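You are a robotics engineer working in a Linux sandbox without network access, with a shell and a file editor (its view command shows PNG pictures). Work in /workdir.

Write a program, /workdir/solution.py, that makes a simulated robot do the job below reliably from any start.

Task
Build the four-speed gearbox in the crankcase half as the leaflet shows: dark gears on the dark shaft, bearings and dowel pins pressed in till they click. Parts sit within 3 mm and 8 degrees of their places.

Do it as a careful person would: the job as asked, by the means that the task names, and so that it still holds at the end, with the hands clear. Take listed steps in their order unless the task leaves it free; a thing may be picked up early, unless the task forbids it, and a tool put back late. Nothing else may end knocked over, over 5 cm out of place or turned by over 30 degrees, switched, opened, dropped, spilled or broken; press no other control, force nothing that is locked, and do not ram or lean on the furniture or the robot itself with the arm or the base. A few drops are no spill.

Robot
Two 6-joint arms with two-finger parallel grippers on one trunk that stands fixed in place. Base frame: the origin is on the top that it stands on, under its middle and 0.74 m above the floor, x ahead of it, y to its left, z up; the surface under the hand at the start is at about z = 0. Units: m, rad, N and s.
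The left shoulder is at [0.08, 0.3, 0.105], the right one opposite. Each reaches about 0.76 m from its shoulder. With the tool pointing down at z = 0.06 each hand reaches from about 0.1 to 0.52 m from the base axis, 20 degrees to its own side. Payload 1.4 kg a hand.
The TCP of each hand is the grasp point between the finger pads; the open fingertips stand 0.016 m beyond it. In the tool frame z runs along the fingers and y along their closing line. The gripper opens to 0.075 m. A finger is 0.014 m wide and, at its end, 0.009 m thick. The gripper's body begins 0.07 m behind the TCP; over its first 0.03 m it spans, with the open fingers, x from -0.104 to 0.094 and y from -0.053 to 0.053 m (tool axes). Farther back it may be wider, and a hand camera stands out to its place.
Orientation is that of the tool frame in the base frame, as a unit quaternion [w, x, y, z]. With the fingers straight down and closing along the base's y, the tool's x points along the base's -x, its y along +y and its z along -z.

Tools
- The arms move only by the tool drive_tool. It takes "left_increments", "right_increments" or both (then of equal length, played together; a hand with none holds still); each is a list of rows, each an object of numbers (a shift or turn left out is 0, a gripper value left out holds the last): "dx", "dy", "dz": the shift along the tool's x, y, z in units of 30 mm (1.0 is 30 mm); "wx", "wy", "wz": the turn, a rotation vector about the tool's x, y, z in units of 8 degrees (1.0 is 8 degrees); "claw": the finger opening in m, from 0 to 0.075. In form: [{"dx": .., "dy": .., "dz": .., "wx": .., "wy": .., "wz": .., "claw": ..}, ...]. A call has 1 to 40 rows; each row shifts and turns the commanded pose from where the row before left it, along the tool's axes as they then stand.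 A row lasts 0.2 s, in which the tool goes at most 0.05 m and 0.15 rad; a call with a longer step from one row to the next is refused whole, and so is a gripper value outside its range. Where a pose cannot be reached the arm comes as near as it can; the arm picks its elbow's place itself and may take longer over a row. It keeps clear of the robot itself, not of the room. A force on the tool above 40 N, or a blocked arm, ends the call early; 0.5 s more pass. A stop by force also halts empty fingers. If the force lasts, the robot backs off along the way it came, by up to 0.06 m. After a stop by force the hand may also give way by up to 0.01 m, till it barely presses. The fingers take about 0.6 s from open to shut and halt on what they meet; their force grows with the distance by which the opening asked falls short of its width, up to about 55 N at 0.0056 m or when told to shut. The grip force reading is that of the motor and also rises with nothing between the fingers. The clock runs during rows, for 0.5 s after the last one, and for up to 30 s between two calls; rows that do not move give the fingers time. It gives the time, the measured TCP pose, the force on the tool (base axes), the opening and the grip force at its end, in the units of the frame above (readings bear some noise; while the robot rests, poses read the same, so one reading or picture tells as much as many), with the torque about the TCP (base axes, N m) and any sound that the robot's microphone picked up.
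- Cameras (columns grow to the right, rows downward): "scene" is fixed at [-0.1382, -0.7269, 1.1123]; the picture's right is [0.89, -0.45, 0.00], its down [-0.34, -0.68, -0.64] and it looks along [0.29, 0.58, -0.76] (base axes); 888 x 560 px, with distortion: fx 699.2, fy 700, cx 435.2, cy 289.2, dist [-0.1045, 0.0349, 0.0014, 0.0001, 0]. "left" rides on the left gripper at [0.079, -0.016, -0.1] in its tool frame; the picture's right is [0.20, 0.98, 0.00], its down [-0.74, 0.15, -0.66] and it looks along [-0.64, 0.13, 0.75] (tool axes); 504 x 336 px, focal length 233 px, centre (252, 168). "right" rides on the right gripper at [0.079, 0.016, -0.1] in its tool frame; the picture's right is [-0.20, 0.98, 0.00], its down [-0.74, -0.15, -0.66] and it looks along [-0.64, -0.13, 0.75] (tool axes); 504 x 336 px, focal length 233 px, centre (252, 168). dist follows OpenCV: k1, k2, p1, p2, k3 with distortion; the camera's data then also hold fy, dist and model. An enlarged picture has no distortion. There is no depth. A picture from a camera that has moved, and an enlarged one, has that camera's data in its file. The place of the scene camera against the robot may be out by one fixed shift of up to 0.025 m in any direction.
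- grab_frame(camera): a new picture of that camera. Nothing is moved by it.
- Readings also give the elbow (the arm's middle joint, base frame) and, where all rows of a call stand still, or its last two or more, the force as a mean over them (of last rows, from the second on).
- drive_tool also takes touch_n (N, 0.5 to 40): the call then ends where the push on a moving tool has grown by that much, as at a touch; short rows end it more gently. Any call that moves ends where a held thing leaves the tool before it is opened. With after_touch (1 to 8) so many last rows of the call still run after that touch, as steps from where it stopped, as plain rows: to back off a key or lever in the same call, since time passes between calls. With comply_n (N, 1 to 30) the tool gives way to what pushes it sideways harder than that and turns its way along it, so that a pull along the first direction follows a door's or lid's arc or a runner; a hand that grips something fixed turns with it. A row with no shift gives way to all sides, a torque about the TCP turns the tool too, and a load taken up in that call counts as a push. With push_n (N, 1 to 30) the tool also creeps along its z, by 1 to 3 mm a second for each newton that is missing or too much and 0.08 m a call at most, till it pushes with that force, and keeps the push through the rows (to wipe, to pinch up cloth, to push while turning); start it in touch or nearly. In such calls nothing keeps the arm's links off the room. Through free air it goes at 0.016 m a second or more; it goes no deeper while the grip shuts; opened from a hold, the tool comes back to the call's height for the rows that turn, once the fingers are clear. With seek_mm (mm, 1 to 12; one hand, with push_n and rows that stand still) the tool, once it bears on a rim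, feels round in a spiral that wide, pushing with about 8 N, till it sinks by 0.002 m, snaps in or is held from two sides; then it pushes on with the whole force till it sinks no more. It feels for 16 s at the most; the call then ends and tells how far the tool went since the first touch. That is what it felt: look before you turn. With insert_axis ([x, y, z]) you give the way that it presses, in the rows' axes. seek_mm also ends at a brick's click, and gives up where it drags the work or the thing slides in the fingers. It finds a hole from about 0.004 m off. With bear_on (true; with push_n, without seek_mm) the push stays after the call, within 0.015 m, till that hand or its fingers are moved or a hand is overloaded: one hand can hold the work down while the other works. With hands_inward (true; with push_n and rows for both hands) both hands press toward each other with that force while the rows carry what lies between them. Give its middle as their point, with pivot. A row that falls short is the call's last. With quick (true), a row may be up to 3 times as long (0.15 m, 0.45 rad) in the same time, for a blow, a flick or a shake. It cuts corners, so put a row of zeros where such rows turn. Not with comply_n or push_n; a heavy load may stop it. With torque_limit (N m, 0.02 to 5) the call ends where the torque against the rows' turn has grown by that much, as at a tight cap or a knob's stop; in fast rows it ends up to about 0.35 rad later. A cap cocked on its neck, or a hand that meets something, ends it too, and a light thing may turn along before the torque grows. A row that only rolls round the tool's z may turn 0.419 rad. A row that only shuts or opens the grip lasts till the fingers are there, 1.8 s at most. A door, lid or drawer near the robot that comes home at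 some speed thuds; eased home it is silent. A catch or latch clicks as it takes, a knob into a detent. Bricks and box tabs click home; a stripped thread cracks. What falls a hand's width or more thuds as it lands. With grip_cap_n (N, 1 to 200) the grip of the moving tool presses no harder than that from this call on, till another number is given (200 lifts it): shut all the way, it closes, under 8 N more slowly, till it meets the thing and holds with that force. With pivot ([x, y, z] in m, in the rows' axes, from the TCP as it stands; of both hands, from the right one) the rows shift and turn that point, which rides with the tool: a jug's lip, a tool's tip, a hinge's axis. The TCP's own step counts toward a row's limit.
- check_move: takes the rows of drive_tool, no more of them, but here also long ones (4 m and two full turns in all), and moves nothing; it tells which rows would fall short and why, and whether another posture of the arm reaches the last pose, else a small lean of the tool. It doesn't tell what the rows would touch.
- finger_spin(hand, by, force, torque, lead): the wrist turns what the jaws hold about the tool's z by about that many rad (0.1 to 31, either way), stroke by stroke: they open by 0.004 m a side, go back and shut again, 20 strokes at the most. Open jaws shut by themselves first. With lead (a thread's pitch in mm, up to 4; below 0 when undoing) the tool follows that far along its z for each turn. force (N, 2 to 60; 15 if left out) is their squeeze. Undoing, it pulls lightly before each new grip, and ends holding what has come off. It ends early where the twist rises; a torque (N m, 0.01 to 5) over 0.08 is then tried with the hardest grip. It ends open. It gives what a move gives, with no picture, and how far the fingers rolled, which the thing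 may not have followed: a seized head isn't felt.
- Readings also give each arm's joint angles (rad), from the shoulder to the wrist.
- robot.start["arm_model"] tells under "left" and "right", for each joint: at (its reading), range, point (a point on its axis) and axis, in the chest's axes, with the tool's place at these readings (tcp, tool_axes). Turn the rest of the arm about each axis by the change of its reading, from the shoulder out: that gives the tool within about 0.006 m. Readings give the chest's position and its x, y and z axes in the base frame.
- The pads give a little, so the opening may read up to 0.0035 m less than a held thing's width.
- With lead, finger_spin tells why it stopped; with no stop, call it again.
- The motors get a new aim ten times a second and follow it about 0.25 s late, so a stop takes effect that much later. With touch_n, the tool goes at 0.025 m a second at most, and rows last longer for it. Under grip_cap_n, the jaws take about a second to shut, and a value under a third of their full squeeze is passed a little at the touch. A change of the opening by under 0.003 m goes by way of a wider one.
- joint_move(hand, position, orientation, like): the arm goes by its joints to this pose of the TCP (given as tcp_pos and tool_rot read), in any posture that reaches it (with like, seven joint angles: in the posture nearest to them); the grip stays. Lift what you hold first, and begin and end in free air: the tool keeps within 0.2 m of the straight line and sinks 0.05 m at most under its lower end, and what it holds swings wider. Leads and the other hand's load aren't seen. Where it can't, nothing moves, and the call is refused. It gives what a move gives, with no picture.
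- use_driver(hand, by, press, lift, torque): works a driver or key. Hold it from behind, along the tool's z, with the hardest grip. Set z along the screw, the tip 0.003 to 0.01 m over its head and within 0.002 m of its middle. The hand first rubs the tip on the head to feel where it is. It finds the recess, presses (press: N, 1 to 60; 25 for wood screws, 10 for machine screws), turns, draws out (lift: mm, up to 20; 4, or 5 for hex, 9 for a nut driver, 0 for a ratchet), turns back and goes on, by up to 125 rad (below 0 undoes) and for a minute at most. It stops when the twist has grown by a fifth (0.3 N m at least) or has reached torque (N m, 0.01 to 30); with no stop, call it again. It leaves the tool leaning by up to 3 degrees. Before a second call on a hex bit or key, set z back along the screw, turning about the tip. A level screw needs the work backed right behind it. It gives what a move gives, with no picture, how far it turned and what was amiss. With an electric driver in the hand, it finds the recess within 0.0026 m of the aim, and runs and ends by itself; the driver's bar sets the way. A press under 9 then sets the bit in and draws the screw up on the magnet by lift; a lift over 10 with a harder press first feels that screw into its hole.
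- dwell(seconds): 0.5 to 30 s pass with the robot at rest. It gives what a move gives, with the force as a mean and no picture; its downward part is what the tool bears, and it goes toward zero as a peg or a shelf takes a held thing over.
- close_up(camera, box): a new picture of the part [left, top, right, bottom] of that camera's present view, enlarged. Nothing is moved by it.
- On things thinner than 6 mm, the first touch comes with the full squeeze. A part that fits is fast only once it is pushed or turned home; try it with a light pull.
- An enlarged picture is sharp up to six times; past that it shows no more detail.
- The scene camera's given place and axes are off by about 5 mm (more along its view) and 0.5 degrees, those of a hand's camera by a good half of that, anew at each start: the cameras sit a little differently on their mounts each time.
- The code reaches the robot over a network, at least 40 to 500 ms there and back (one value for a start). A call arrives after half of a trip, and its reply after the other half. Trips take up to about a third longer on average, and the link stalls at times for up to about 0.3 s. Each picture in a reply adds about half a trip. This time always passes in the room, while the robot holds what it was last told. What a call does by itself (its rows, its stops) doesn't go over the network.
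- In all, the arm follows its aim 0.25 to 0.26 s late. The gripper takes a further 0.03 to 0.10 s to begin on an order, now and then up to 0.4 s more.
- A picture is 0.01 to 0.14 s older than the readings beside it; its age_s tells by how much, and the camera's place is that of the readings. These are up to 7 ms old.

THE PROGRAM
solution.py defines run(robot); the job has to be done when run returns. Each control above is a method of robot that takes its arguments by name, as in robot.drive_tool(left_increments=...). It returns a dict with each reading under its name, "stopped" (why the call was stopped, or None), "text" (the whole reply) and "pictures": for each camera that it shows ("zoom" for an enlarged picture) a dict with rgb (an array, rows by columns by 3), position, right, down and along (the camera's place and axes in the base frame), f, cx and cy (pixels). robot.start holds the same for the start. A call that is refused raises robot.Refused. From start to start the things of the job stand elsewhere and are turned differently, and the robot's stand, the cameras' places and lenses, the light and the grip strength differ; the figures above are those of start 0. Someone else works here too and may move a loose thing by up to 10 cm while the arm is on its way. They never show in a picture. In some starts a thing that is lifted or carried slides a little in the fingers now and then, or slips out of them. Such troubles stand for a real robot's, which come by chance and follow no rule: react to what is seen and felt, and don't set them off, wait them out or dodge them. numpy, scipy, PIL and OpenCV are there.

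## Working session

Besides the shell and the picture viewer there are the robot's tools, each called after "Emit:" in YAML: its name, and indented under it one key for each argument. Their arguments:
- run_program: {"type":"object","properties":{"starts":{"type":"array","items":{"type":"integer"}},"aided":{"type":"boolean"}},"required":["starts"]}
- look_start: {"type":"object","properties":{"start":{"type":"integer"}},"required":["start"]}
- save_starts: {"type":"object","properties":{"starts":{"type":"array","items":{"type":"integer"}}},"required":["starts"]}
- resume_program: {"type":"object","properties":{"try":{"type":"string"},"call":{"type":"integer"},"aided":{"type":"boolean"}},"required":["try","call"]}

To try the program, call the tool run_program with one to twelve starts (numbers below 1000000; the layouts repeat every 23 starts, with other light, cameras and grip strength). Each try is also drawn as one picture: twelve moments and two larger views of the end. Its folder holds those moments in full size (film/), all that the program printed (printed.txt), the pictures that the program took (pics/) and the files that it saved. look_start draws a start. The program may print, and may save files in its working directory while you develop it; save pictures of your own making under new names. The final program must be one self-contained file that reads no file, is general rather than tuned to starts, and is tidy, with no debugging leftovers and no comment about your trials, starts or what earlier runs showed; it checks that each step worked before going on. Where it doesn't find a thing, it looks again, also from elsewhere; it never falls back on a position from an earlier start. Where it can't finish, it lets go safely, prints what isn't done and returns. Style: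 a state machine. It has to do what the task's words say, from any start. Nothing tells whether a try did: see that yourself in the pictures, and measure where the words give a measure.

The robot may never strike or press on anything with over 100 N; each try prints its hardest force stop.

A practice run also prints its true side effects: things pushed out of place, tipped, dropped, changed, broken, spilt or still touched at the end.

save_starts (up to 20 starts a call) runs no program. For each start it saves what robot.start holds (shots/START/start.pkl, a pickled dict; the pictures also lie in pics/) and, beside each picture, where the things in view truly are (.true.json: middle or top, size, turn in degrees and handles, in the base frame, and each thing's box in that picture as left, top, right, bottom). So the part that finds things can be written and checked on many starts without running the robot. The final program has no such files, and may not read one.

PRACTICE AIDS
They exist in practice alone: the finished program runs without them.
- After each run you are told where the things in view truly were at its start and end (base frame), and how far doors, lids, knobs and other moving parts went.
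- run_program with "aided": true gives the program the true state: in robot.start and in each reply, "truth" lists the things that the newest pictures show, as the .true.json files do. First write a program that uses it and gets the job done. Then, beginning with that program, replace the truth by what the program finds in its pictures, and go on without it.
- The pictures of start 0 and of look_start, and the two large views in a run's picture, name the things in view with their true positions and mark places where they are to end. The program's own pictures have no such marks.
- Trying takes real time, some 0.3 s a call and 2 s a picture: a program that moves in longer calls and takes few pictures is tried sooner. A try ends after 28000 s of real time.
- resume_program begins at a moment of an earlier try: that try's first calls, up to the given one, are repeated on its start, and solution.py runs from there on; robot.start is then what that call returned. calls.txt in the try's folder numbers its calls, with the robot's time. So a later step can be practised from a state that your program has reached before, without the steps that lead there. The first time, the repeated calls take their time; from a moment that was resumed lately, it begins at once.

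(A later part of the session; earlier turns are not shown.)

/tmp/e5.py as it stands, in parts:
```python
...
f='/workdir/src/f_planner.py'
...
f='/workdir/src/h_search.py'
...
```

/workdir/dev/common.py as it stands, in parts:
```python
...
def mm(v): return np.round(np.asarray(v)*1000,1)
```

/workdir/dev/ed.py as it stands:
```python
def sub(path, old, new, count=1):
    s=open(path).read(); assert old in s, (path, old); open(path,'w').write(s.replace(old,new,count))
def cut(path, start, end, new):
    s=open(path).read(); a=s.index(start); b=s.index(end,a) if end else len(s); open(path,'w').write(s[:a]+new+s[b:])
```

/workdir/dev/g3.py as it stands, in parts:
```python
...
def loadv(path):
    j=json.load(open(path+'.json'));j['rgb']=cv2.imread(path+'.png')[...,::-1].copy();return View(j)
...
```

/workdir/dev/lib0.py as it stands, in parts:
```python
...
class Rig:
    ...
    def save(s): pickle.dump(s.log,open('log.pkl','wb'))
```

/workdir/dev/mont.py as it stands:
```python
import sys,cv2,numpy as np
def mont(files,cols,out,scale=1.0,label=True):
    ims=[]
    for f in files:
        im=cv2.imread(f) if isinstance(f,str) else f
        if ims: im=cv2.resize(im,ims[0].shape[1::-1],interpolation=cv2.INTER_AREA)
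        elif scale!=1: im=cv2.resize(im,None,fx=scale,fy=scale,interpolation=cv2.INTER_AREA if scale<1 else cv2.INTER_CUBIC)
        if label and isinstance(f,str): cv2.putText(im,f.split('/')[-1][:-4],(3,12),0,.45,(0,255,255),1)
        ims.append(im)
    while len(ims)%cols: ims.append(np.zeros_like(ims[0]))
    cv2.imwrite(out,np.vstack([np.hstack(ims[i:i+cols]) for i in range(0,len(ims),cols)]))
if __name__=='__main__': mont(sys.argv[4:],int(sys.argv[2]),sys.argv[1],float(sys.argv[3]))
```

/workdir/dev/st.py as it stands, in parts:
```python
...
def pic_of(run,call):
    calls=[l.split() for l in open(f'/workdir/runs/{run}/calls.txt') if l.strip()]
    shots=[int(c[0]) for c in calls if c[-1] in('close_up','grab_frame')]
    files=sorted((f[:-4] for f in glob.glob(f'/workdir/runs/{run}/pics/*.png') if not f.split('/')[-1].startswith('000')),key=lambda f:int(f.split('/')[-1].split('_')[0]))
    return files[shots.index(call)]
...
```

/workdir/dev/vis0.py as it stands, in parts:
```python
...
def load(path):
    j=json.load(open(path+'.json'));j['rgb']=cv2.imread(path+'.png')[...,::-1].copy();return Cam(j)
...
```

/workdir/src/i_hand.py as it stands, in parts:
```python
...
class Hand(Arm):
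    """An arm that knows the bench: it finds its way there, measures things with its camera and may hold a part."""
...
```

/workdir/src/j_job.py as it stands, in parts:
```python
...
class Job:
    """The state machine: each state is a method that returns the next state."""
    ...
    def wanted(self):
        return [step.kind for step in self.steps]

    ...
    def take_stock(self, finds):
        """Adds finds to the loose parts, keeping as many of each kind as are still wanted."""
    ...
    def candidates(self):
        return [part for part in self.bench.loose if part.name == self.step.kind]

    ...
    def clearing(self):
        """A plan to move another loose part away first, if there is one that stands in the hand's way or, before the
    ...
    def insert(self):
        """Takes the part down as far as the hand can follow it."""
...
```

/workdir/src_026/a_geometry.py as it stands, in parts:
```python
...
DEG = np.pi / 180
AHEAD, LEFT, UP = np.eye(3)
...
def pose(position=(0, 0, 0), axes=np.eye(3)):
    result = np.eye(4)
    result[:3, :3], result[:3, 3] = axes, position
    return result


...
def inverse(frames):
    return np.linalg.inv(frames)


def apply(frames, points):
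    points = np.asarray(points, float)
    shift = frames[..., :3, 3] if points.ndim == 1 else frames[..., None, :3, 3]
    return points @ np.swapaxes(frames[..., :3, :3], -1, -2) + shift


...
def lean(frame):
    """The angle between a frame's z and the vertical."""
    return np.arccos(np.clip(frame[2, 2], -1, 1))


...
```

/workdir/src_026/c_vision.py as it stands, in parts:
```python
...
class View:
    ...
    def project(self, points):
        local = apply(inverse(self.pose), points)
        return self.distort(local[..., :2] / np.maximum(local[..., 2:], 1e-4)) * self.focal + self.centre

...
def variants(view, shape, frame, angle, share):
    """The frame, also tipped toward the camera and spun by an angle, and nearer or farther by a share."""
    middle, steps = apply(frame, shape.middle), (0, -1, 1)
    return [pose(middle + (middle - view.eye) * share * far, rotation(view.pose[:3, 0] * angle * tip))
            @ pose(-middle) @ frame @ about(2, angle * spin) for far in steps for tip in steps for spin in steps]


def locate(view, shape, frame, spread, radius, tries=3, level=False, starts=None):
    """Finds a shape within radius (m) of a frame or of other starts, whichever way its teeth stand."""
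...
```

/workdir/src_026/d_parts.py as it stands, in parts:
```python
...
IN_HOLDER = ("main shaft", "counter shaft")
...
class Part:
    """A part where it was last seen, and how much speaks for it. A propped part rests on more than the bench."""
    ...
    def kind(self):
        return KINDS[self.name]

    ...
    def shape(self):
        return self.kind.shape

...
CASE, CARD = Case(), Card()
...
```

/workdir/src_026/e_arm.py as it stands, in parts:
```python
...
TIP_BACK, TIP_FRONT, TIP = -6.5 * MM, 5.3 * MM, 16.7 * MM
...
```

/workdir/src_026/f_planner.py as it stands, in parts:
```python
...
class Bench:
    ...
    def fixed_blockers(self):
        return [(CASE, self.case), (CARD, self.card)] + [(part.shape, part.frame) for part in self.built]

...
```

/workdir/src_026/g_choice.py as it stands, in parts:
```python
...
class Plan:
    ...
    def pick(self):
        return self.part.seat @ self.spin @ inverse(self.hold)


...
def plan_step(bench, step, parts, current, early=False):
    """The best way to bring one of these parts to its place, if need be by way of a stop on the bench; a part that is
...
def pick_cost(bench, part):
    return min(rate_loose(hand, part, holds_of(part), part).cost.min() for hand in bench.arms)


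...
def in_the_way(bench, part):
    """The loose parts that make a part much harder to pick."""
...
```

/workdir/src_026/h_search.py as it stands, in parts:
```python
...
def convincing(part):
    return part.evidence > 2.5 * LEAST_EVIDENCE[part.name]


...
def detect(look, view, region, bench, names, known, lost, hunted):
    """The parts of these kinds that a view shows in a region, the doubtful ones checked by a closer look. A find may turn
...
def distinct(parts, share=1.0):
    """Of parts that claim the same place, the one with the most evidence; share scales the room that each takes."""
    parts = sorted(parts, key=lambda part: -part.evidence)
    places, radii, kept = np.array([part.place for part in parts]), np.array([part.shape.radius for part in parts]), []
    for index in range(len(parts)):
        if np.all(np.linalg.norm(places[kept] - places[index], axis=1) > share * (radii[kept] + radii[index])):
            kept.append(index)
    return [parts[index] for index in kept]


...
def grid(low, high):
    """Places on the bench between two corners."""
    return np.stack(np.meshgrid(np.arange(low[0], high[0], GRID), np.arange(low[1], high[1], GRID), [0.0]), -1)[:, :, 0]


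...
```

View /tmp/pins_026a.png

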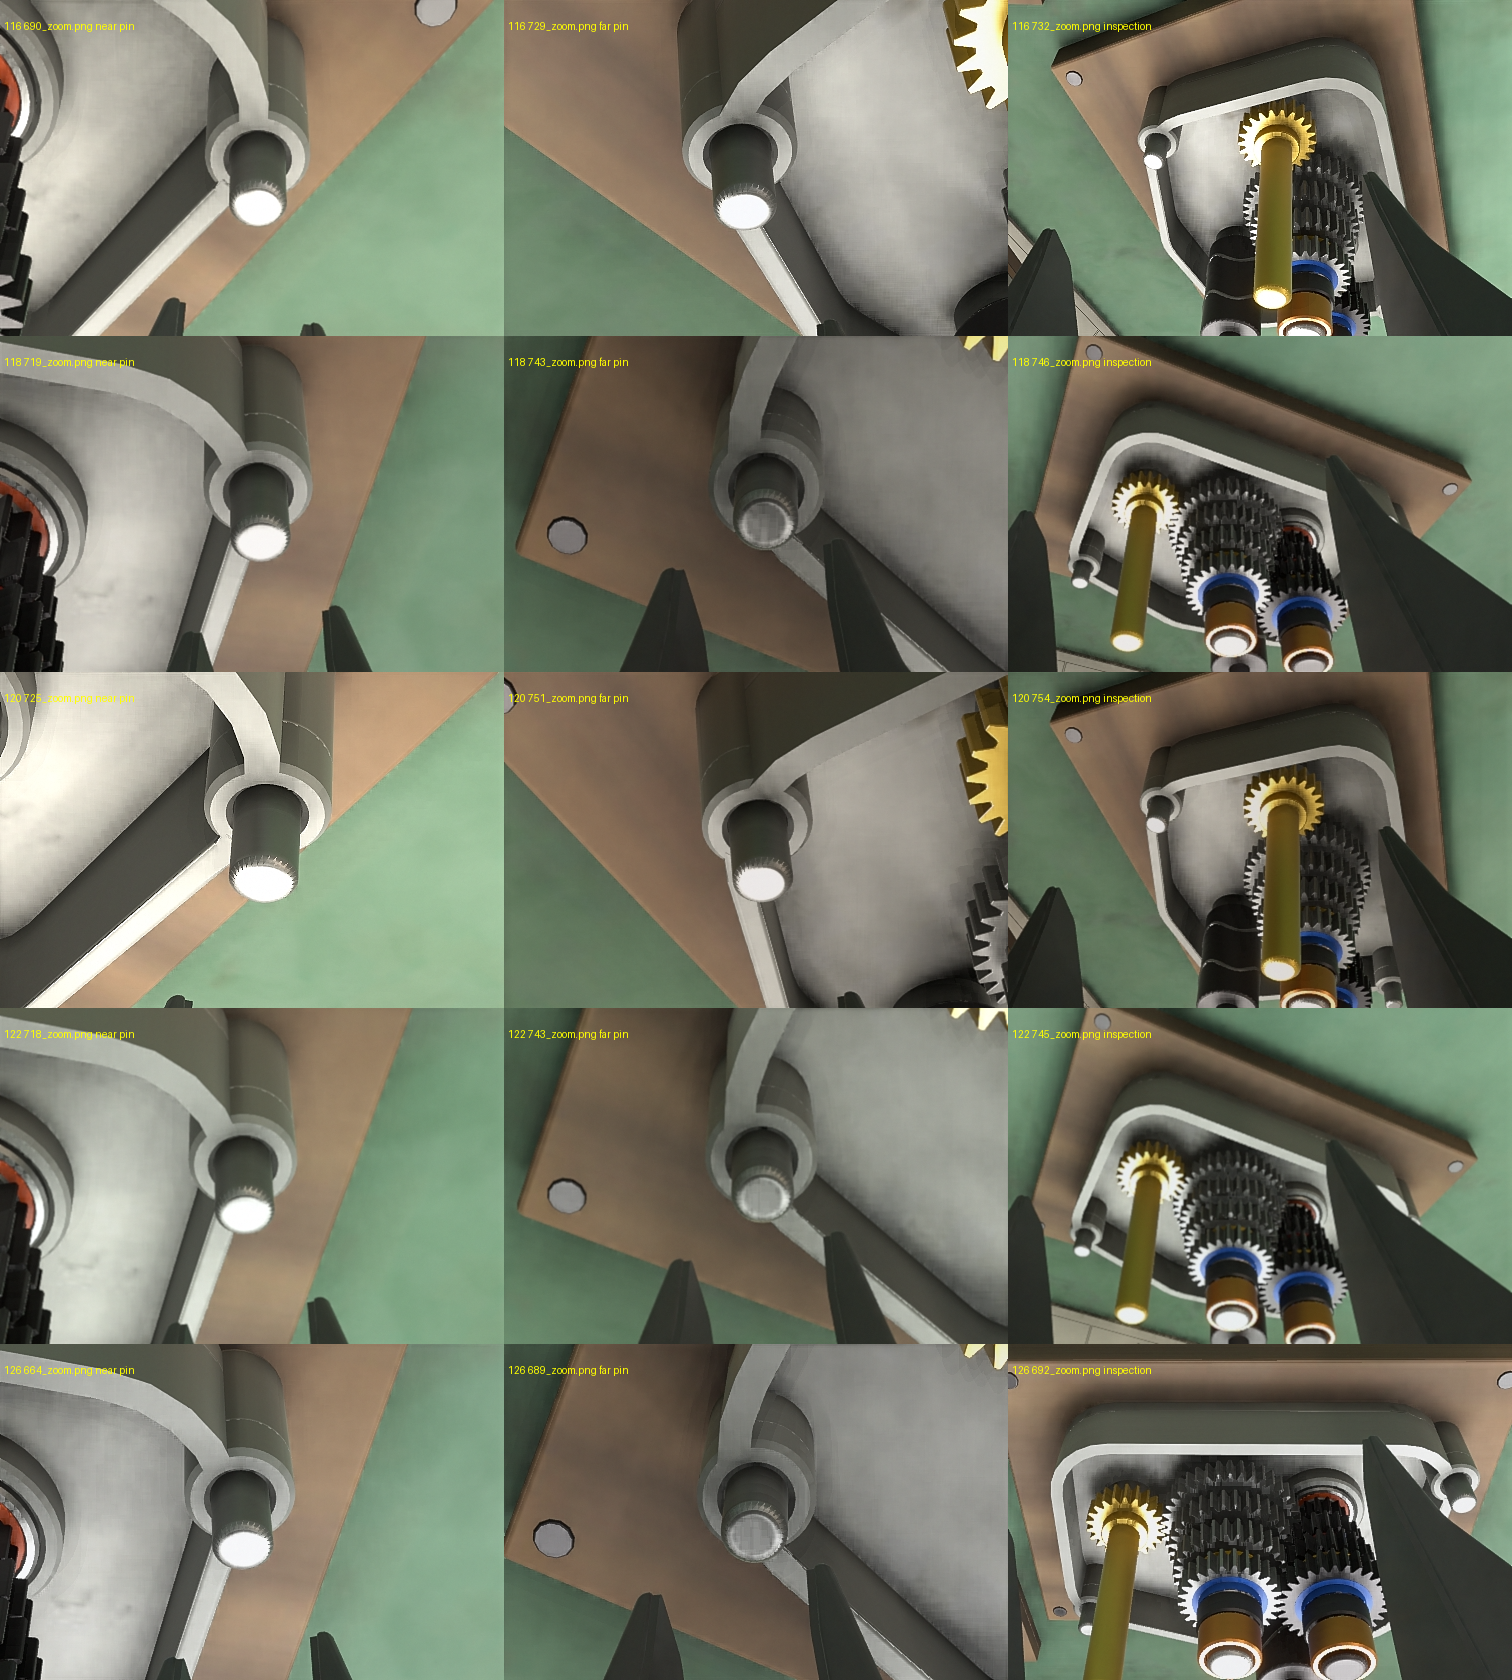

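View /tmp/pins_026b.png

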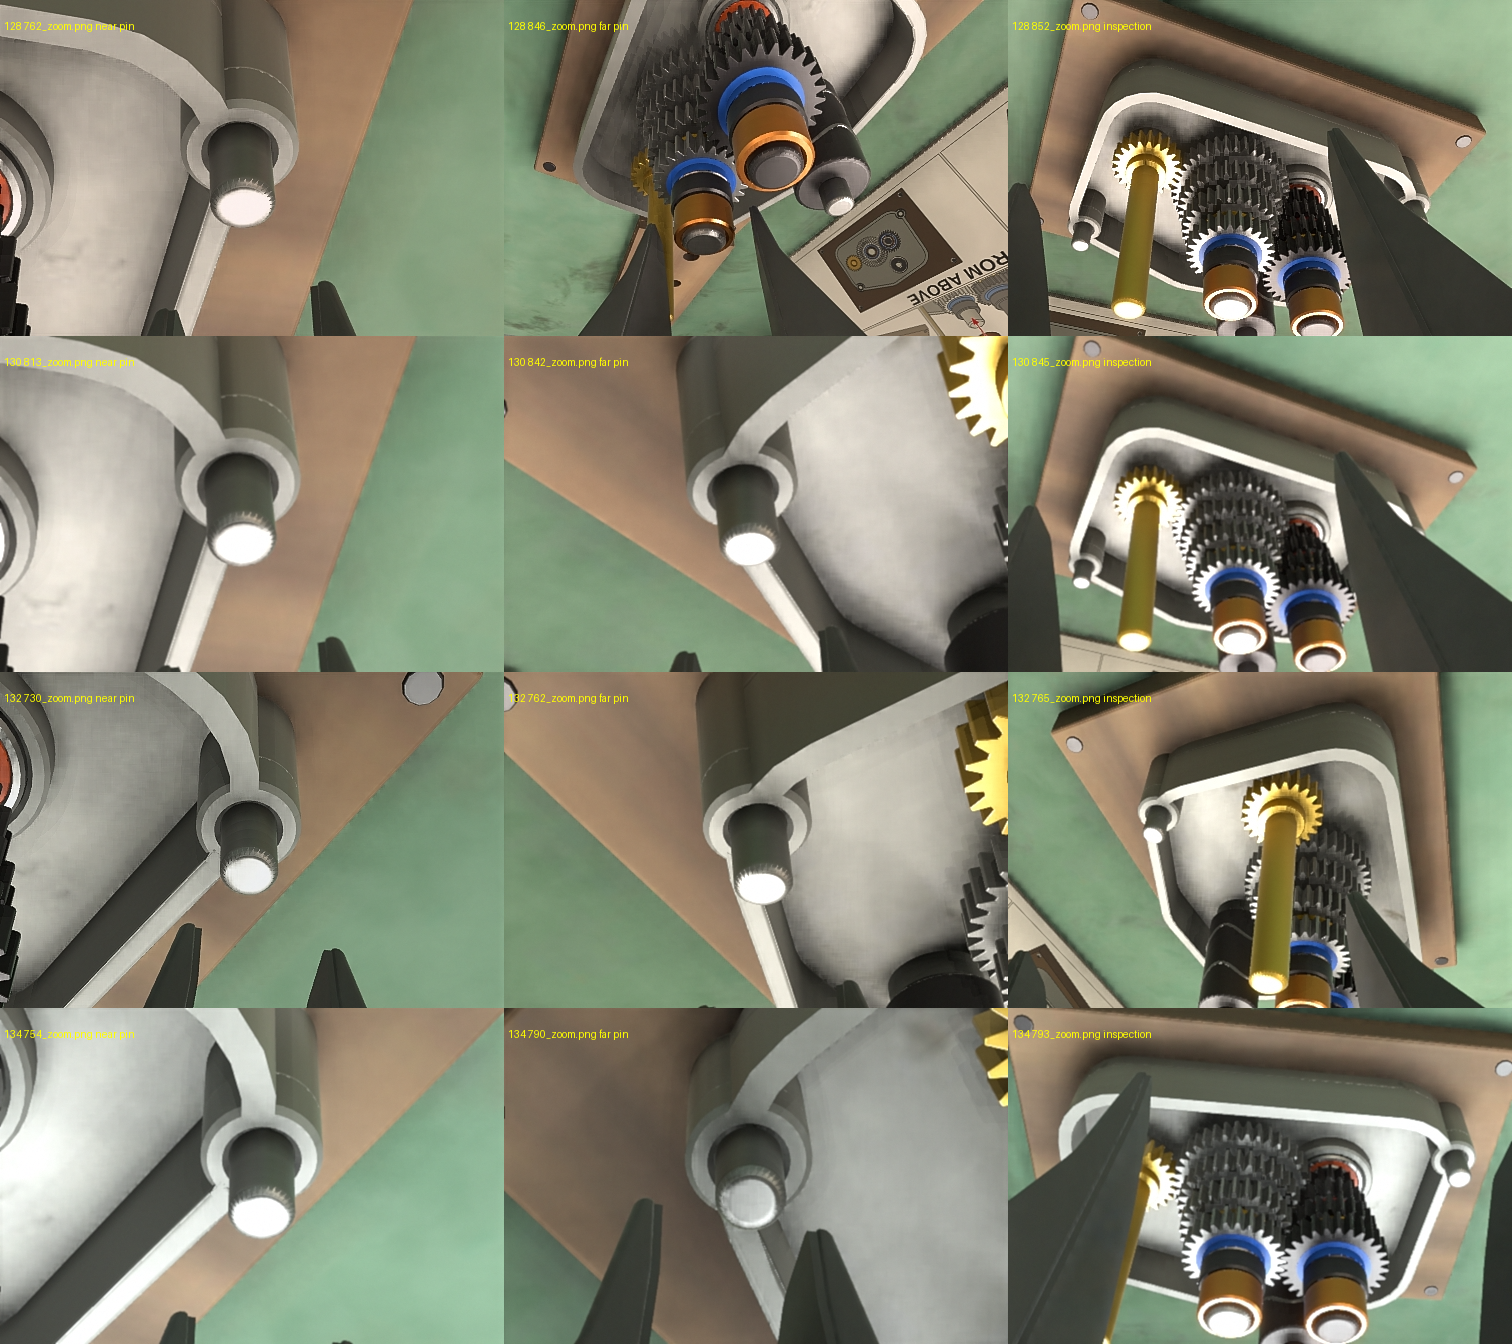

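```bash
cd /workdir/runs/026_start124; awk '{print $1,$2,$4}' calls.txt | awk 'BEGIN{p=""} {if($3!=p){printf "%s%s@%s:%s",(p==""?"":"x" n " "),$1,$2,substr($3,1,5); n=0} n++; p=$3} END{print "x" n}' | fold -w 200; python3 - <<'EOF'
import glob,json,numpy as np
from PIL import Image, ImageDraw
F=sorted(glob.glob('pics/*.png'),key=lambda f:int(f.split('/')[-1].split('_')[0]))
p=np.array([.272,.063,.009]);hits=[]
calls=[l.split() for l in open('calls.txt') if l.strip()]
shots=[(int(c[0]),float(c[1])) for c in calls if c[-1] in('close_up','grab_frame')]
G=[f for f in F if f.endswith('zoom.png')]
print(len(shots),len(G),len(F),[f for f in F if not f.endswith('zoom.png')][:12])
EOF
cat /workdir/dev/common.py
```

```text
1@5.2:drivex2 3@10.4:grab_x1 4@11.3:closex1 5@11.7:grab_x1 6@12.1:closex8 14@43.5:drivex2 16@47.5:closex8 24@55.4:drivex2 26@59.0:closex10 36@67.3:drivex3 39@74.9:grab_x1 40@75.1:closex2 42@80.6:drive
x1 43@80.7:closex1 44@84.6:drivex2 46@89.4:grab_x1 47@89.6:closex2 49@93.9:drivex1 50@94.0:closex1 51@97.3:drivex1 52@97.3:grab_x1 53@97.5:closex2 55@100.8:drivex1 56@100.8:closex1 57@106.0:drivex2 59
@109.8:closex1 60@112.6:drivex1 61@112.7:grab_x1 62@117.1:drivex1 63@117.1:grab_x1 64@120.5:drivex2 66@123.7:grab_x1 67@127.3:drivex2 69@130.9:closex1 70@133.5:drivex1 71@133.6:closex1 72@136.0:drivex
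1 73@136.0:closex1 74@140.9:drivex1 75@140.9:closex1 76@146.5:drivex1 77@146.6:closex2 79@149.1:drivex1 80@149.1:closex1 81@153.2:drivex1 82@153.2:closex1 83@158.2:drivex2 85@163.8:closex1 86@166.8:dr
ivex1 87@166.8:closex1 88@171.7:drivex2 90@174.9:closex1 91@178.1:drivex1 92@178.2:closex1 93@182.9:drivex1 94@182.9:closex1 95@186.9:drivex1 96@186.9:closex1 97@189.7:drivex1 98@189.8:closex1 99@193.
0:drivex1 100@193.0:closex1 101@197.0:drivex2 103@202.5:closex1 104@206.7:drivex1 105@206.7:closex1 106@210.5:drivex1 107@210.6:closex1 108@214.7:drivex2 110@218.6:closex2 112@221.1:jointx1 113@223.9:
drivex1 114@224.0:closex1 115@224.3:checkx1 116@225.5:drivex2 118@226.8:closex1 119@227.8:drivex3 122@230.4:closex1 123@236.6:drivex1 124@236.6:closex2 126@238.2:drivex1 127@238.3:closex1 128@239.4:dr
ivex12 140@253.2:closex1 141@254.5:drivex8 149@263.3:closex2 151@265.6:jointx1 152@269.4:drivex1 153@269.4:closex1 154@269.7:checkx1 155@270.9:drivex2 157@272.2:closex1 158@273.0:drivex3 161@276.9:joi
ntx2 163@282.2:drivex1 164@282.2:closex1 165@282.5:checkx1 166@283.7:drivex2 168@284.9:closex1 169@285.9:drivex6 175@291.4:closex1 176@294.7:drivex4 180@299.2:jointx1 181@301.6:drivex1 182@301.6:close
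x5 187@310.6:drivex1 188@310.7:closex3 191@320.9:drivex1 192@321.0:closex2 194@329.7:drivex1 195@329.7:closex5 200@339.5:drivex1 201@339.6:closex2 203@346.4:drivex1 204@346.4:closex3 207@360.6:drivex2
 209@364.7:closex7 216@379.2:drivex2 218@383.2:closex7 225@398.2:drivex2 227@401.8:closex7 234@415.8:drivex3 237@423.0:closex1 238@427.6:drivex2 240@432.0:grab_x1 241@434.9:drivex1 242@434.9:grab_x1 2
43@439.7:drivex2 245@444.5:grab_x1 246@450.4:drivex1 247@450.5:grab_x1 248@455.3:drivex1 249@455.4:closex4 253@466.0:drivex2 255@471.0:closex1 256@476.1:drivex1 257@476.2:grab_x1 258@480.6:drivex2 260
@484.2:closex1 261@488.4:drivex1 262@488.5:closex4 266@503.0:jointx1 267@506.2:drivex1 268@506.2:grab_x1 269@506.8:closex1 270@510.1:drivex1 271@510.2:closex5 276@519.5:drivex1 277@519.6:closex2 279@5
26.1:drivex1 280@526.1:closex2 282@534.9:drivex1 283@534.9:closex6 289@544.7:drivex1 290@544.7:closex2 292@551.7:drivex1 293@551.8:closex3 296@565.7:drivex2 298@569.7:closex7 305@584.0:drivex2 307@588
.1:closex7 314@602.6:drivex2 316@606.2:closex7 323@621.6:drivex3 326@628.8:closex1 327@633.6:drivex2 329@638.0:grab_x1 330@641.0:drivex1 331@641.0:grab_x1 332@645.8:drivex2 334@650.6:grab_x1 335@656.5
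:drivex1 336@656.5:grab_x1 337@661.4:drivex1 338@661.4:closex4 342@672.1:drivex2 344@677.3:closex1 345@682.4:drivex1 346@682.5:grab_x1 347@686.7:drivex2 349@690.4:closex1 350@694.6:drivex1 351@694.7:c
losex4 355@705.0:drivex1 356@705.0:closex1 357@709.8:drivex1 358@709.9:closex1 359@718.0:drivex1 360@718.0:closex2 362@727.7:drivex1 363@727.7:closex3 366@736.2:drivex2 368@740.9:closex1 369@744.8:dri
vex1 370@744.9:closex1 371@750.6:drivex2 373@754.1:closex1 374@760.8:drivex1 375@760.8:closex1 376@766.3:drivex1 377@766.3:closex1 378@772.5:drivex1 379@772.5:closex2 381@781.7:drivex1 382@781.7:close
x2 384@790.8:drivex1 385@790.8:closex1 386@795.1:drivex1 387@795.1:closex1 388@800.5:drivex2 390@806.8:closex1 391@811.5:drivex1 392@811.5:closex1 393@815.6:drivex1 394@815.7:closex1 395@819.8:drivex1
 396@819.8:closex2 398@826.7:drivex2 400@832.0:closex1 401@837.9:drivex1 402@837.9:closex3 405@850.9:drivex1 406@851.0:closex1 407@857.6:drivex1 408@857.7:closex2 410@865.5:drivex1 411@865.6:closex5 4
16@877.9:drivex1 417@877.9:closex1 418@883.0:drivex1 419@883.0:closex1 420@891.9:drivex1 421@892.0:closex5 426@903.3:drivex1 427@903.4:closex1 428@913.8:drivex1
239 220 242 ['pics/000_scene.png', 'pics/000_left.png', 'pics/000_right.png', 'pics/005_scene.png', 'pics/007_scene.png', 'pics/050_left.png', 'pics/059_right.png', 'pics/066_right.png', 'pics/077_left.png', 'pics/079_left.png', 'pics/083_right.png', 'pics/278_right.png']
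import sys,pickle,json,glob,time
sys.path.insert(0,'/workdir/dev')
for _f in sorted(glob.glob('/workdir/src/*.py')): exec(compile(open(_f).read(),_f,'exec'))
np.set_printoptions(precision=2,suppress=True,linewidth=170)
from mont import mont
def loadp(path):
    j=json.load(open(path+'.json'));j['rgb']=cv2.imread(path+'.png')[...,::-1].copy();return j
def loadv(path): return View(loadp(path))
def draw(v,F,P,up=1,col=(255,0,255),im=None):
    if im is None: im=cv2.resize(np.clip(v.rgb[...,::-1],0,255).astype(np.uint8),None,fx=up,fy=up,interpolation=cv2.INTER_CUBIC)
    for u in (v.project(apply(F,P))+.5)*up-.5:
        if abs(u).max()<5000: cv2.circle(im,(int(u[0]*8),int(u[1]*8)),6,col,-1,cv2.LINE_AA,3)
    return im
TRUE={'shaft bearing':'bearing','dark main shaft':'main shaft','bright counter shaft':'counter shaft','kick starter shaft':'kick shaft','white-ringed bright gear':'white bright gear',
'red-ringed bright gear':'red bright gear','red-ringed dark gear':'red dark gear','yellow-ringed bright gear':'yellow bright gear','yellow-ringed dark gear':'yellow dark gear',
'blue-ringed bright gear':'blue bright gear','blue-ringed dark gear':'blue dark gear','spacer ring':'spacer ring','bronze bush':'bronze bush','shift drum':'shift drum','dowel pin':'dowel pin'}
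def mm(v): return np.round(np.asarray(v)*1000,1)
```

```bash
cd /workdir; cat src/d_parts.py
```

```text
# ---------------------------------------------------------------- the kit (sizes in mm)

def gear(teeth):
    tip = 0.75 * teeth + 1.5
    collar = [(15.2, 10)] if tip > 19 else []
    return Turned([(8.8, 14.24), (9.56, 15), (11.74, 15), (12.45, 13.9), (12.45, 10), *collar, (tip, 10), (tip, 0),
                   (9.2, 0)], teeth)


def rod(radius, top, chamfer):
    return [(0, top), (radius - chamfer, top), (radius, top - chamfer)]


def pinion(radius, hub, teeth, spigot):
    tip = 0.75 * teeth + 1.5
    return [(radius, 24), (hub, 24), (hub, 19), (tip, 19), (tip, 9), (spigot, 9), (spigot, 1)]


# Ranges of log(red / green) and log(blue / green).
TINTS = {"grey": (-0.1, 0.17, -0.3, 0.12), "orange": (0.12, 1.2, -0.9, -0.05), "red": (0.4, 2.0, -0.6, 0.15),
         "yellow": (-0.12, 0.33, -2.5, -0.4), "blue": (-1.5, -0.05, 0.15, 1.5), "bronze": (0.1, 0.9, -1.5, -0.42)}


@dataclass
class Kind:
    """A kind of part: the width and fingertip height of its grip, the circles (radius, height) that show its tint,
    and the tint of its flank. Its weight and how it lies when it has fallen over follow from its shape. A slight part
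    is too small for its size in a picture to tell its distance."""
    shape: Turned
    width: float
    grip: float
    tint: str
    marks: list
    flank: str = "grey"

    def __post_init__(self):
        self.width, self.grip = self.width * MM, self.grip * MM
        self.marks = np.vstack([circle(radius, height, np.inf)[0][::2] for radius, height in self.marks]) * MM
        self.tall, self.slight = self.shape.height > 2 * self.shape.radius, self.shape.radius < 6 * MM
        radii, lows, highs = np.array(self.shape.drums).T
        volumes = np.pi * (radii ** 2 - self.shape.profile[0, 0] ** 2) * (highs - lows)
        self.weight = min(STEEL * volumes.sum(), 3.0)
        balance, angles = np.average((lows + highs) / 2, weights=volumes), np.arange(80, 100, 0.25) * DEG
        radii, heights = self.shape.profile.T
        levels = (np.outer(np.sin(angles), radii) + np.outer(np.cos(angles), balance - heights)).max(1)
        self.lying = pose(levels.min() * UP) @ about(1, angles[np.argmin(levels)]) @ pose(-balance * UP)


def gear_kind(teeth, tint):
    return Kind(gear(teeth), 1.5 * teeth - 1, 2.5, tint, [(13.9, 10)] if teeth > 20 else [(12.45, 12)])


STEEL = 77e3
SHANK = [(5, 35), (5, 60), (5, 85)]
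KINDS = {
    "bearing": Kind(ring(7.7, 16, 9, 0.8, marks=(10.0, 13.7)), 32, 4.3, "orange", [(11.85, 9)]),
    "main shaft": Kind(Turned(rod(8.5, 96, 1.4) + pinion(8.5, 10, 14, 7.4), 14), 17, 76, "grey", SHANK),
    "counter shaft": Kind(Turned(rod(8.5, 96, 1.4) + [(8.5, 9), (7.4, 9), (7.4, 1)]), 17, 76, "grey", SHANK),
    "kick shaft": Kind(Turned(rod(7, 109, 1.3) + pinion(7, 10.4, 22, 6), 22), 14, 85, "yellow", SHANK,
                       "yellow"),
    "white bright gear": gear_kind(40, "grey"),
    "red bright gear": gear_kind(34, "red"),
    "red dark gear": gear_kind(20, "red"),
    "yellow bright gear": gear_kind(30, "yellow"),
    "yellow dark gear": gear_kind(24, "yellow"),
    "blue bright gear": gear_kind(26, "blue"),
    "blue dark gear": gear_kind(28, "blue"),
    "spacer ring": Kind(ring(8.8, 13, 10, 0.8), 26, 2.5, "grey", [(10.9, 10)]),
    "bronze bush": Kind(ring(8.8, 12, 14, 0.8), 24, 3, "bronze", [(8.8, 11), (10.4, 14), (12, 8)], "bronze"),
    "shift drum": Kind(Turned(rod(6, 81, 1.1) + [(6, 69), (15, 69), (16, 68), (16, 9), (6, 9), (6, 1)]), 32, 52,
                       "grey", [(11, 69), (10, 45)]),
    "dowel pin": Kind(Turned(rod(5, 22, 1.2) + [(5, 1.2)], spacing=1.0), 10, 13, "grey", [(2, 22)]),
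}
HOLDER_FOOT, HOLDER_PITCH = 6 * MM, 55 * MM
IN_HOLDER = ("main shaft", "counter shaft")


def stands(frame):
    return lean(frame) < 45 * DEG


@dataclass(eq=False)
class Part:
    """A part where it was last seen, and how much speaks for it. A propped part rests on more than the bench."""
    name: str
    frame: np.ndarray
    evidence: float = 0.0
    brightness: float = 0.0
    propped: bool = False

    @property
    def kind(self):
        return KINDS[self.name]

    @property
    def shape(self):
        return self.kind.shape

    @property
    def standing(self):
        return stands(self.frame)

    @property
    def tidy(self):
        return self.standing and not self.propped

    @property
    def in_holder(self):
        return self.name in IN_HOLDER and self.tidy and self.frame[2, 3] > 0

    @property
    def place(self):
        return apply(self.frame, self.shape.middle) * [1, 1, 0]

    @property
    def seat(self):
        """The part's frame, whichever way the part is spun about its axis."""
        return squared(self.frame, LEFT if self.standing else np.cross(UP, self.frame[:3, 2]))

    def resting(self, frame):
        """The pose nearest to a frame in which the part rests, at the height at which it stood."""
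        if self.propped:
            return frame
        axis, grip = frame[:3, 2], self.kind.grip * UP
        rest = pose(self.frame[2, 3] * UP) if stands(frame) else about(2, heading(axis)) @ self.kind.lying
        return pose(rest[:3, 3] + (apply(frame, grip) - apply(rest, grip)) * [1, 1, 0],
                    swing(axis, rest[:3, 2]) @ frame[:3, :3])


class Card:
    """The leaflet's card. Its frame lies on the bench under the middle of its lower edge; it leans back along x."""
    WIDTH, DEPTH, LOW, HIGH = 420, 151, 14, 270
    middle = np.array([DEPTH, 0, LOW + HIGH]) / 2 * MM
    grain, teeth = 2 * MM, 0

    def __init__(self):
        left, right = ([(0, y, self.LOW), (self.DEPTH, y, self.HIGH)] for y in (self.WIDTH / 2, -self.WIDTH / 2))
        corners = np.array([*left, *right[::-1], left[0]])
        self.outline = polyline(corners * MM, 6 * MM)
        self.hides = Convex(np.vstack([corners, corners * [1, 1, 0]])).hides

    def edges(self, eye):
        return self.outline


class Case:
    """The crankcase half. Its frame lies on the bench under the counter shaft, with y toward the main shaft."""
    FLOOR, SEAT, RIM, WALL = 26.0, 35.0, 51.0, 4.95
    CORNERS = [(-48.95, -75.85, 27), (54.4, -79.4, 27), (79.6, -1.95, 27), (69.2, 85.6, 27), (-49, 94.1, 27)]
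    HOLES = {"main": (0, 40.5, SEAT, 16.35, 20.35), "counter": (0, 0, SEAT, 16.35, 20.35),
             "kick": (0, -47, SEAT, 6.25, 13), "drum": (48, 28.3, SEAT, 6.25, 13),
             "near pin": (-30, 90.3, RIM, 5.15, 9.5), "far pin": (50.1, -67.7, RIM, 5.15, 9.5)}
    BOARD = (14.3, 7, 81.3, 110, 19)
    middle = np.array([12, 7, 43]) * MM
    grain, teeth = 1.2 * MM, 0

    def __init__(self):
        outer, inner = rounded(self.CORNERS, 0), rounded(self.CORNERS, self.WALL)
        self.hull = Convex([(x, y, z) for x, y in outer for z in (0, self.RIM - 0.8)])
        x, y, half_x, half_y, top = self.BOARD
        self.board = Convex(list(product((x - half_x, x + half_x), (y - half_y, y + half_y), (-1, top - 1))))
        self.window = Convex([(x, y, z) for x, y in inner for z in (0, 100)])
        self.collars = [(ring(bore, radius, 3, 0.9, spacing=2.5), np.array([x, y, top - 3]) * MM)
                        for x, y, top, bore, radius in self.HOLES.values()]
        self.bosses = [(post(radius, self.SEAT - 2.2), np.array([x, y, 0]) * MM)
                       for x, y, top, _, radius in self.HOLES.values() if top == self.SEAT]
        loops = [np.c_[line, np.full(len(line), self.RIM)] * MM for line in (outer, inner)]
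        points, tangents = joined([polyline(np.vstack([loop, loop[:1]]), 3 * MM) for loop in loops])
        keep = np.all([np.hypot(*(points - foot)[:, :2].T) > collar.radius for collar, foot in self.collars], 0)
        self.rim = points[keep], tangents[keep]
        self.outline = rounded(self.CORNERS, self.WALL / 2)[np.arange(35) % 7 % 3 == 0]

    def edges(self, eye):
        curves = [self.rim]
        for collar, foot in self.collars:
            points, tangents = collar.edges(eye - foot)
            keep = points[:, 2] > 1.5 * MM
            points = points + foot
            if foot[2] < self.SEAT * MM:
                keep &= self.through_window(points, eye, 0.0)
            else:
                in_wall = (self.hull.distance(points * [1, 1, 0.5]) < 0) & (self.window.distance(points) > 0)
                keep &= ~in_wall | (np.hypot(*(points - foot)[:, :2].T) < 7 * MM)
            curves.append((points[keep], tangents[keep]))
        return joined(curves)

    def through_window(self, points, eye, margin):
        share = (self.RIM * MM - points[:, 2:]) / np.maximum(eye[2] - points[:, 2:], 1e-6)
        return self.window.distance(points + np.maximum(share, 0) * (eye - points)) < -margin

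    def hides(self, points, eye, margin):
        open_to_view = self.through_window(points, eye, margin) & (points[:, 2] > (self.FLOOR - 5) * MM)
        for boss, foot in self.bosses:
            open_to_view &= ~boss.hides(points - foot, eye - foot, margin)
        return self.hull.hides(points, eye, margin) & ~open_to_view | self.board.hides(points, eye, margin)

    def spot(self, hole, height):
        return pose(np.array([*self.HOLES[hole][:2], height]) * MM)


CASE, CARD = Case(), Card()


@dataclass
class Step:
    """One part of the leaflet: the heights of its foot when home and where it first meets its hole or shaft."""
    kind: str
    hole: str
    home: float
    entry: float
    pressed: bool = False

    @property
    def threaded(self):
        return self.entry > Case.RIM

    @property
    def spot(self):
        return CASE.spot(self.hole, self.home)

    @property
    def depth(self):
        return (self.entry - self.home) * MM

    @property
    def leeway(self):
        """How far above its home the part may be let go."""
        return min(self.depth - 7 * MM, 0.03) if self.threaded else {"bearing": 8.5, "dowel pin": 3}.get(self.kind, 2) * MM


def leaflet_steps():
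    floor, top = Case.FLOOR, Case.FLOOR + 96
    steps = [Step("bearing", hole, floor, Case.SEAT, pressed=True) for hole in ("main", "counter")]
    steps += [Step(hole + " shaft", hole, floor, Case.SEAT) for hole in ("main", "counter")]
    steps += [Step("white bright gear", "counter", floor + 9, top), Step("kick shaft", "kick", floor, Case.SEAT)]
    for colour, height in (("red", 24), ("yellow", 39), ("blue", 54)):
        steps += [Step(colour + " dark gear", "main", floor + height, top),
                  Step(colour + " bright gear", "counter", floor + height, top)]
    for kind, height in (("spacer ring", 69), ("bronze bush", 79)):
        steps += [Step(kind, hole, floor + height, top) for hole in ("main", "counter")]
    steps.append(Step("shift drum", "drum", floor, Case.SEAT))
    return steps + [Step("dowel pin", hole, Case.RIM - 10, Case.RIM, pressed=True) for hole in ("near pin", "far pin")]
```

```bash
cd /workdir/dev; cat > r124.py <<'EOF'
from st import *
from PIL import Image, ImageDraw
run='026_start124'
calls=[l.split() for l in open(f'/workdir/runs/{run}/calls.txt') if l.strip()]
C=[int(c[0]) for c in calls if c[-1] in('close_up','grab_frame') and 168<=int(c[0])<=208 or c[-1] in('close_up','grab_frame') and 262<=int(c[0])<=270]
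out=Image.new('RGB',(1512,252*((len(C)+3)//4)))
for k,c in enumerate(C):
    out.paste(Image.open(pic_of(run,c)+'.png').resize((378,252)),(k%4*378,k//4*252));ImageDraw.Draw(out).text((k%4*378+4,k//4*252+14),str(c),fill='yellow')
out.save('/tmp/r124.png');print(out.size)
EOF
python3 r124.py
```

```text
(1512, 1764)
```

View /tmp/r124.png

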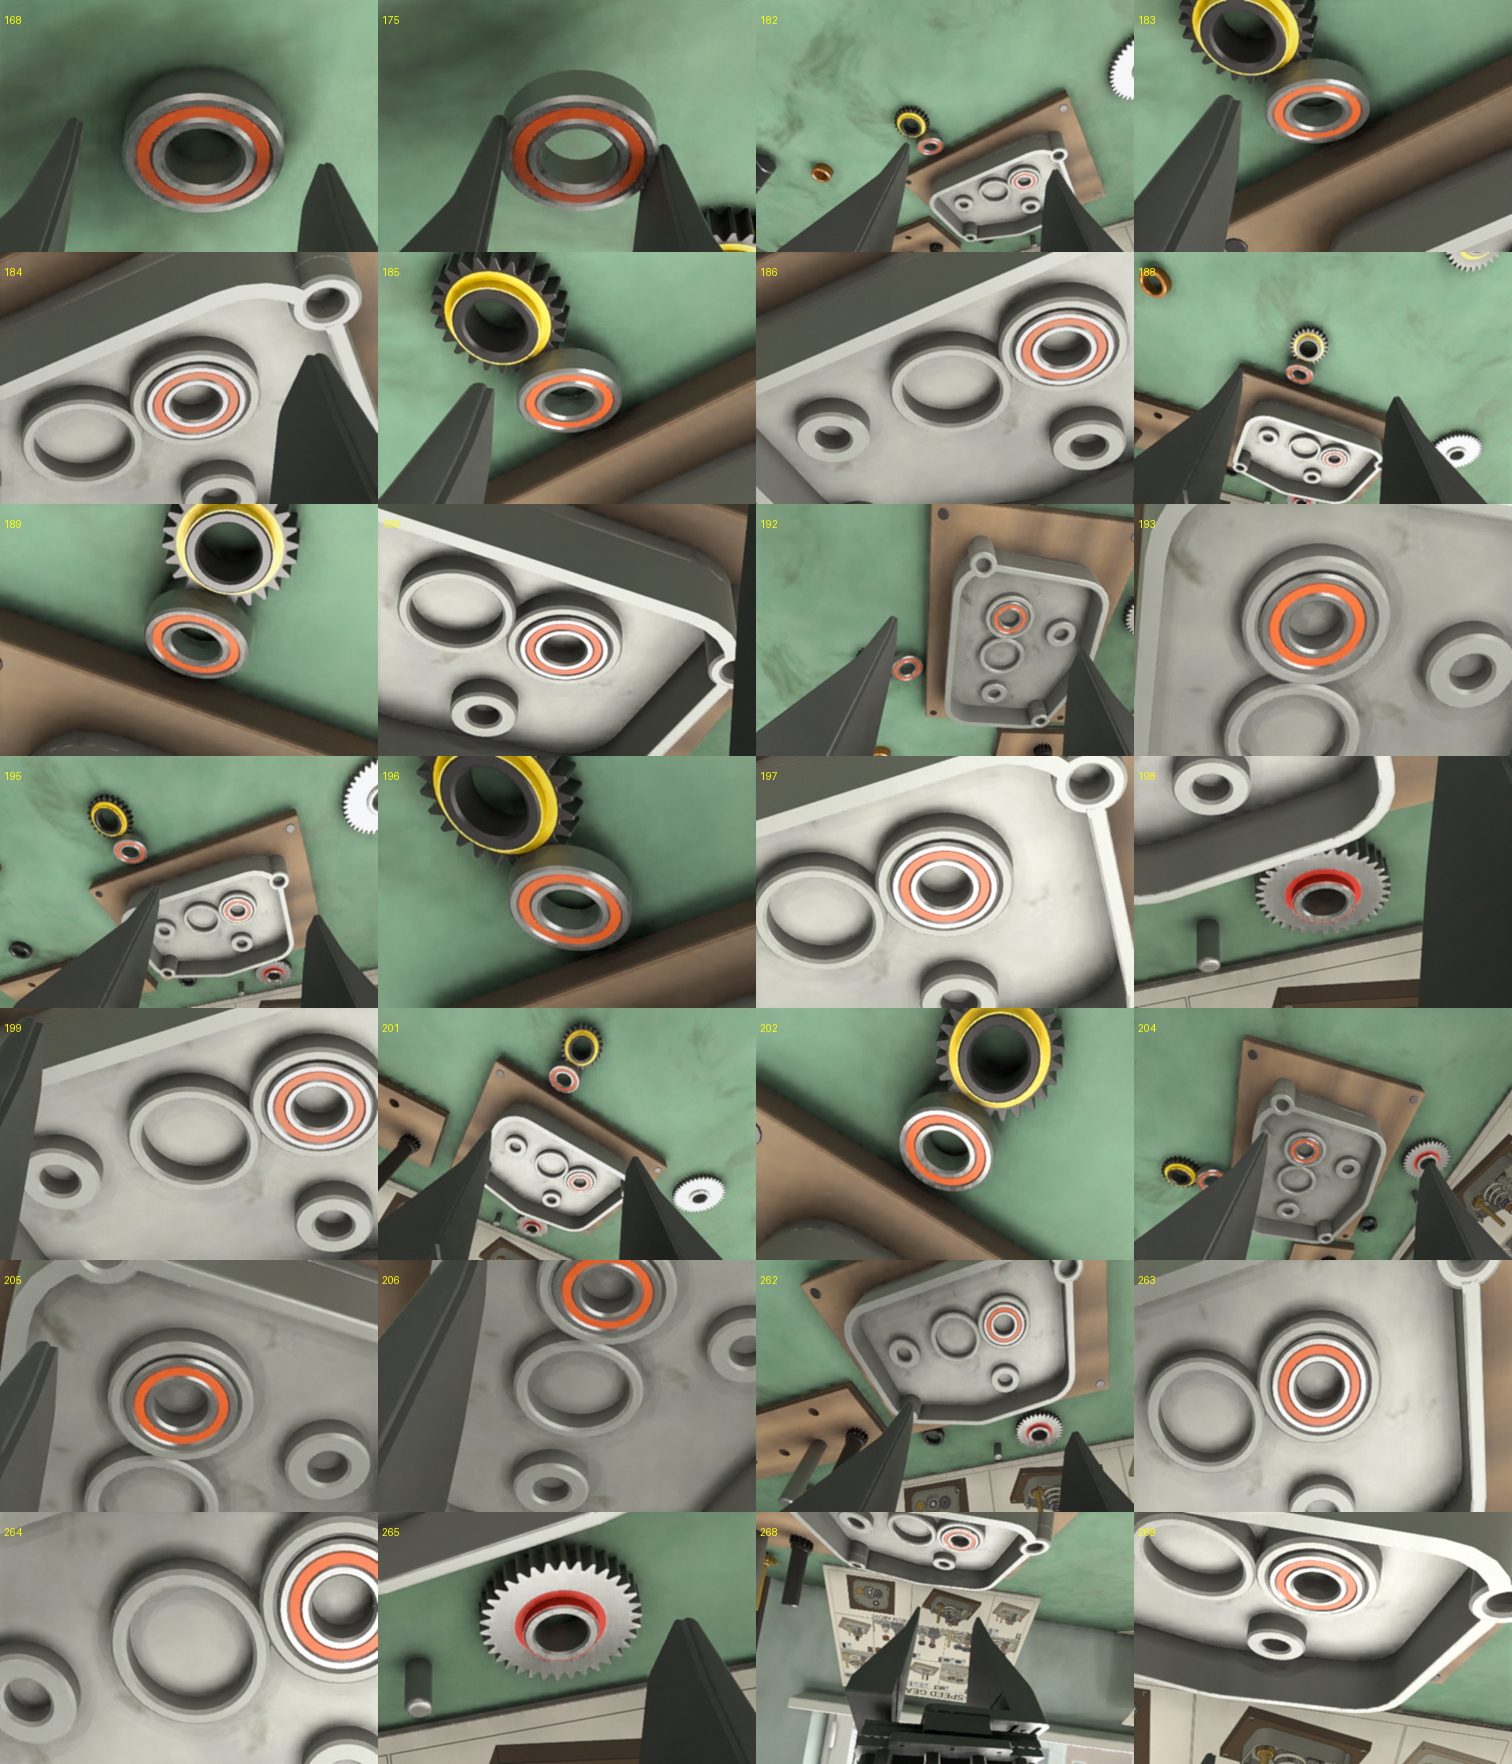

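```bash
cd /workdir/dev; cat > r124b.py <<'EOF'
from st import *
run='026_start124'
class R: start=pickle.load(open('/workdir/shots/9/start.pkl','rb'))
job=Job(R());b=job.bench;b.case=pose([.36,.102,0]);b.card=b.case@pose([.185,0,0])
T={'main shaft':(.441,-.055),'counter shaft':(.442,-.11),'shift drum':(.186,-.139),'kick shaft':(.537,-.2),'white bright gear':(.306,.292),'red bright gear':(.501,.145),'red dark gear':(.147,.339),'yellow bright gear':(.104,.153),'yellow dark gear':(.242,.062),'blue bright gear':(.407,.431),'blue dark gear':(.274,.408),'spacer ring':(.476,.023),'bronze bush':(.237,-.09)}
b.loose=[Part(n,pose([*p,0.006*(n in IN_HOLDER)]),float(sys.argv[1]) if len(sys.argv)>1 else 120) for n,p in T.items()]
b.built=[Part('bearing',b.case@job.steps.pop(0).spot)]
job.lost={'bearing':np.array([.26,.06,0])}
found={}
for first,zooms in ((182,[183,184,185,186]),(188,[189,190]),(195,[196,197,198,199]),(201,[202])):
    v=loadv(pic_of(run,first))
    fit=locate(v,CASE,b.case,Hand.CASE_SPREAD,0.04,6,starts=variants(v,CASE,b.case,4*DEG,0.05));fix=b.case@inverse(fit.frame)
    def prep(v): v.pose=fix@v.pose;v.blockers=b.fixed_blockers();return v
    v=prep(v);Z=[prep(loadv(pic_of(run,z))) for z in zooms]
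    def look(points):
        m=np.mean(points,0);ok=[z for z in Z if np.abs(z.project(m)-z.size/2).max()<110]
        return ok[0] if ok else v
    mid=np.array([.27,.07,0])
    finds=detect(look,v,grid(mid-.18,mid+.18),b,['bearing'],set(job.wanted()),{'bearing'},{'bearing'})
    print(first,'case q',round(fit.quality,2),[(f.name,mm(apply(f.frame,f.shape.middle)),round(f.evidence),f.propped,round(lean(f.frame)/DEG)) for f in finds])
    keep=b.loose;job.take_stock(finds);print('   kept:',[p.name for p in b.loose if p.name in('bearing','yellow dark gear')]);b.loose=keep;found[first]=finds
pickle.dump([(f.name,f.frame,f.evidence,f.brightness,f.propped) for k in found for f in found[k]],open('/tmp/r124.pkl','wb'))
EOF
time OMP_NUM_THREADS=1 python3 r124b.py
```

```text
182 case q 0.69 [('bearing', array([272.1,  63.2,  10.4]), 73, True, 21)]
   kept: ['yellow dark gear']
188 case q 0.69 [('bearing', array([272.2,  63.7,  10.4]), 102, True, 20)]
   kept: ['yellow dark gear']
195 case q 0.68 [('bearing', array([271.8,  63.3,  11. ]), 103, True, 21)]
   kept: ['yellow dark gear']
201 case q 0.59 [('bearing', array([271.9,  63.7,  10.7]), 113, True, 20)]
   kept: ['yellow dark gear']
real	0m16.563s
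user	0m16.484s
sys	0m0.052s
```

```bash
cd /workdir; cat > /tmp/e3.py <<'EOF'
import sys; sys.path.insert(0,'/workdir/dev')
from ed import sub
sub('/workdir/src/h_search.py','''    """Of parts that claim the same place, the one with the most evidence; share scales the room that each takes."""
''','''    """Of parts that claim the same place, the one with the most evidence; share scales the room that each takes.
    A propped part that is seen convincingly may overlap a part of another kind."""
''')
sub('/workdir/src/h_search.py','''    for index in range(len(parts)):
        if np.all(np.linalg.norm(places[kept] - places[index], axis=1) > share * (radii[kept] + radii[index])):
            kept.append(index)
''','''    names, leaning = np.array([part.name for part in parts]), np.array([part.propped and convincing(part) for part in parts])
    for index in range(len(parts)):
        shares = np.where((leaning[kept] | leaning[index]) & (names[kept] != names[index]), 0.6 * share, share)
        if np.all(np.linalg.norm(places[kept] - places[index], axis=1) > shares * (radii[kept] + radii[index])):
            kept.append(index)
''')
EOF
python3 /tmp/e3.py; cd dev; cat >> r124b.py <<'EOF'
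job.take_stock(found[188]);part=job.candidates()[0]
def show(p): 
    print('plan',p.hand.name,p.part.name,'cost',round(p.cost,1),'stop',p.stop and mm(p.stop.place),'tool z',p.pick[:3,2],'closing',p.pick[:3,1],'tips',mm(apply(p.pick,TIP*UP)))
job.plan=plan_step(b,job.step,[part],job.hands[0]);show(job.plan)
print('pick cost',pick_cost(b,part),[p.name for p in in_the_way(b,part)])
c=job.clearing()
if c: show(c)
print('axis',part.frame[:3,2])
EOF
OMP_NUM_THREADS=1 python3 r124b.py; python3 - <<'EOF'
from st import *
from PIL import Image, ImageDraw
out=Image.new('RGB',(1512,756))
for r,run in enumerate(('026_start124','026_start122','026_start128')):
    calls=[l.split() for l in open(f'/workdir/runs/{run}/calls.txt') if l.strip()]
    k=[i for i in range(len(calls)-8) if [c[-1][:5] for c in calls[i:i+9]]==['close','check','drive','drive','close','drive','drive','drive','joint'] ]
    print(run,[calls[i][0] for i in k])
    if not k: continue
    i=k[0];C=[int(c[0]) for c in calls[i:] if c[-1]=='close_up'][:4]
    for j,c in enumerate(C):
        out.paste(Image.open(pic_of(run,c)+'.png').resize((378,252)),(j*378,r*252));ImageDraw.Draw(out).text((j*378+4,r*252+14),f'{run} {c}',fill='yellow')
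out.save('/tmp/notseen.png')
EOF
```

```text
182 case q 0.69 [('bearing', array([272.1,  63.2,  10.4]), 73, True, 21)]
   kept: ['yellow dark gear']
188 case q 0.69 [('bearing', array([272.2,  63.7,  10.4]), 102, True, 20)]
   kept: ['bearing', 'yellow dark gear']
195 case q 0.68 [('bearing', array([271.8,  63.3,  11. ]), 103, True, 21)]
   kept: ['bearing', 'yellow dark gear']
201 case q 0.59 [('bearing', array([271.9,  63.7,  10.7]), 113, True, 20)]
   kept: ['bearing', 'yellow dark gear']
plan left bearing cost 14.3 stop None tool z [-0.08  0.06 -0.99] closing [ 0.19 -0.98 -0.07] tips [274.6  64.1  11.2]
pick cost 2.002635399380066 []
axis [ 0.35 -0.    0.94]
026_start124 ['153']
026_start122 ['144']
026_start128 []
```

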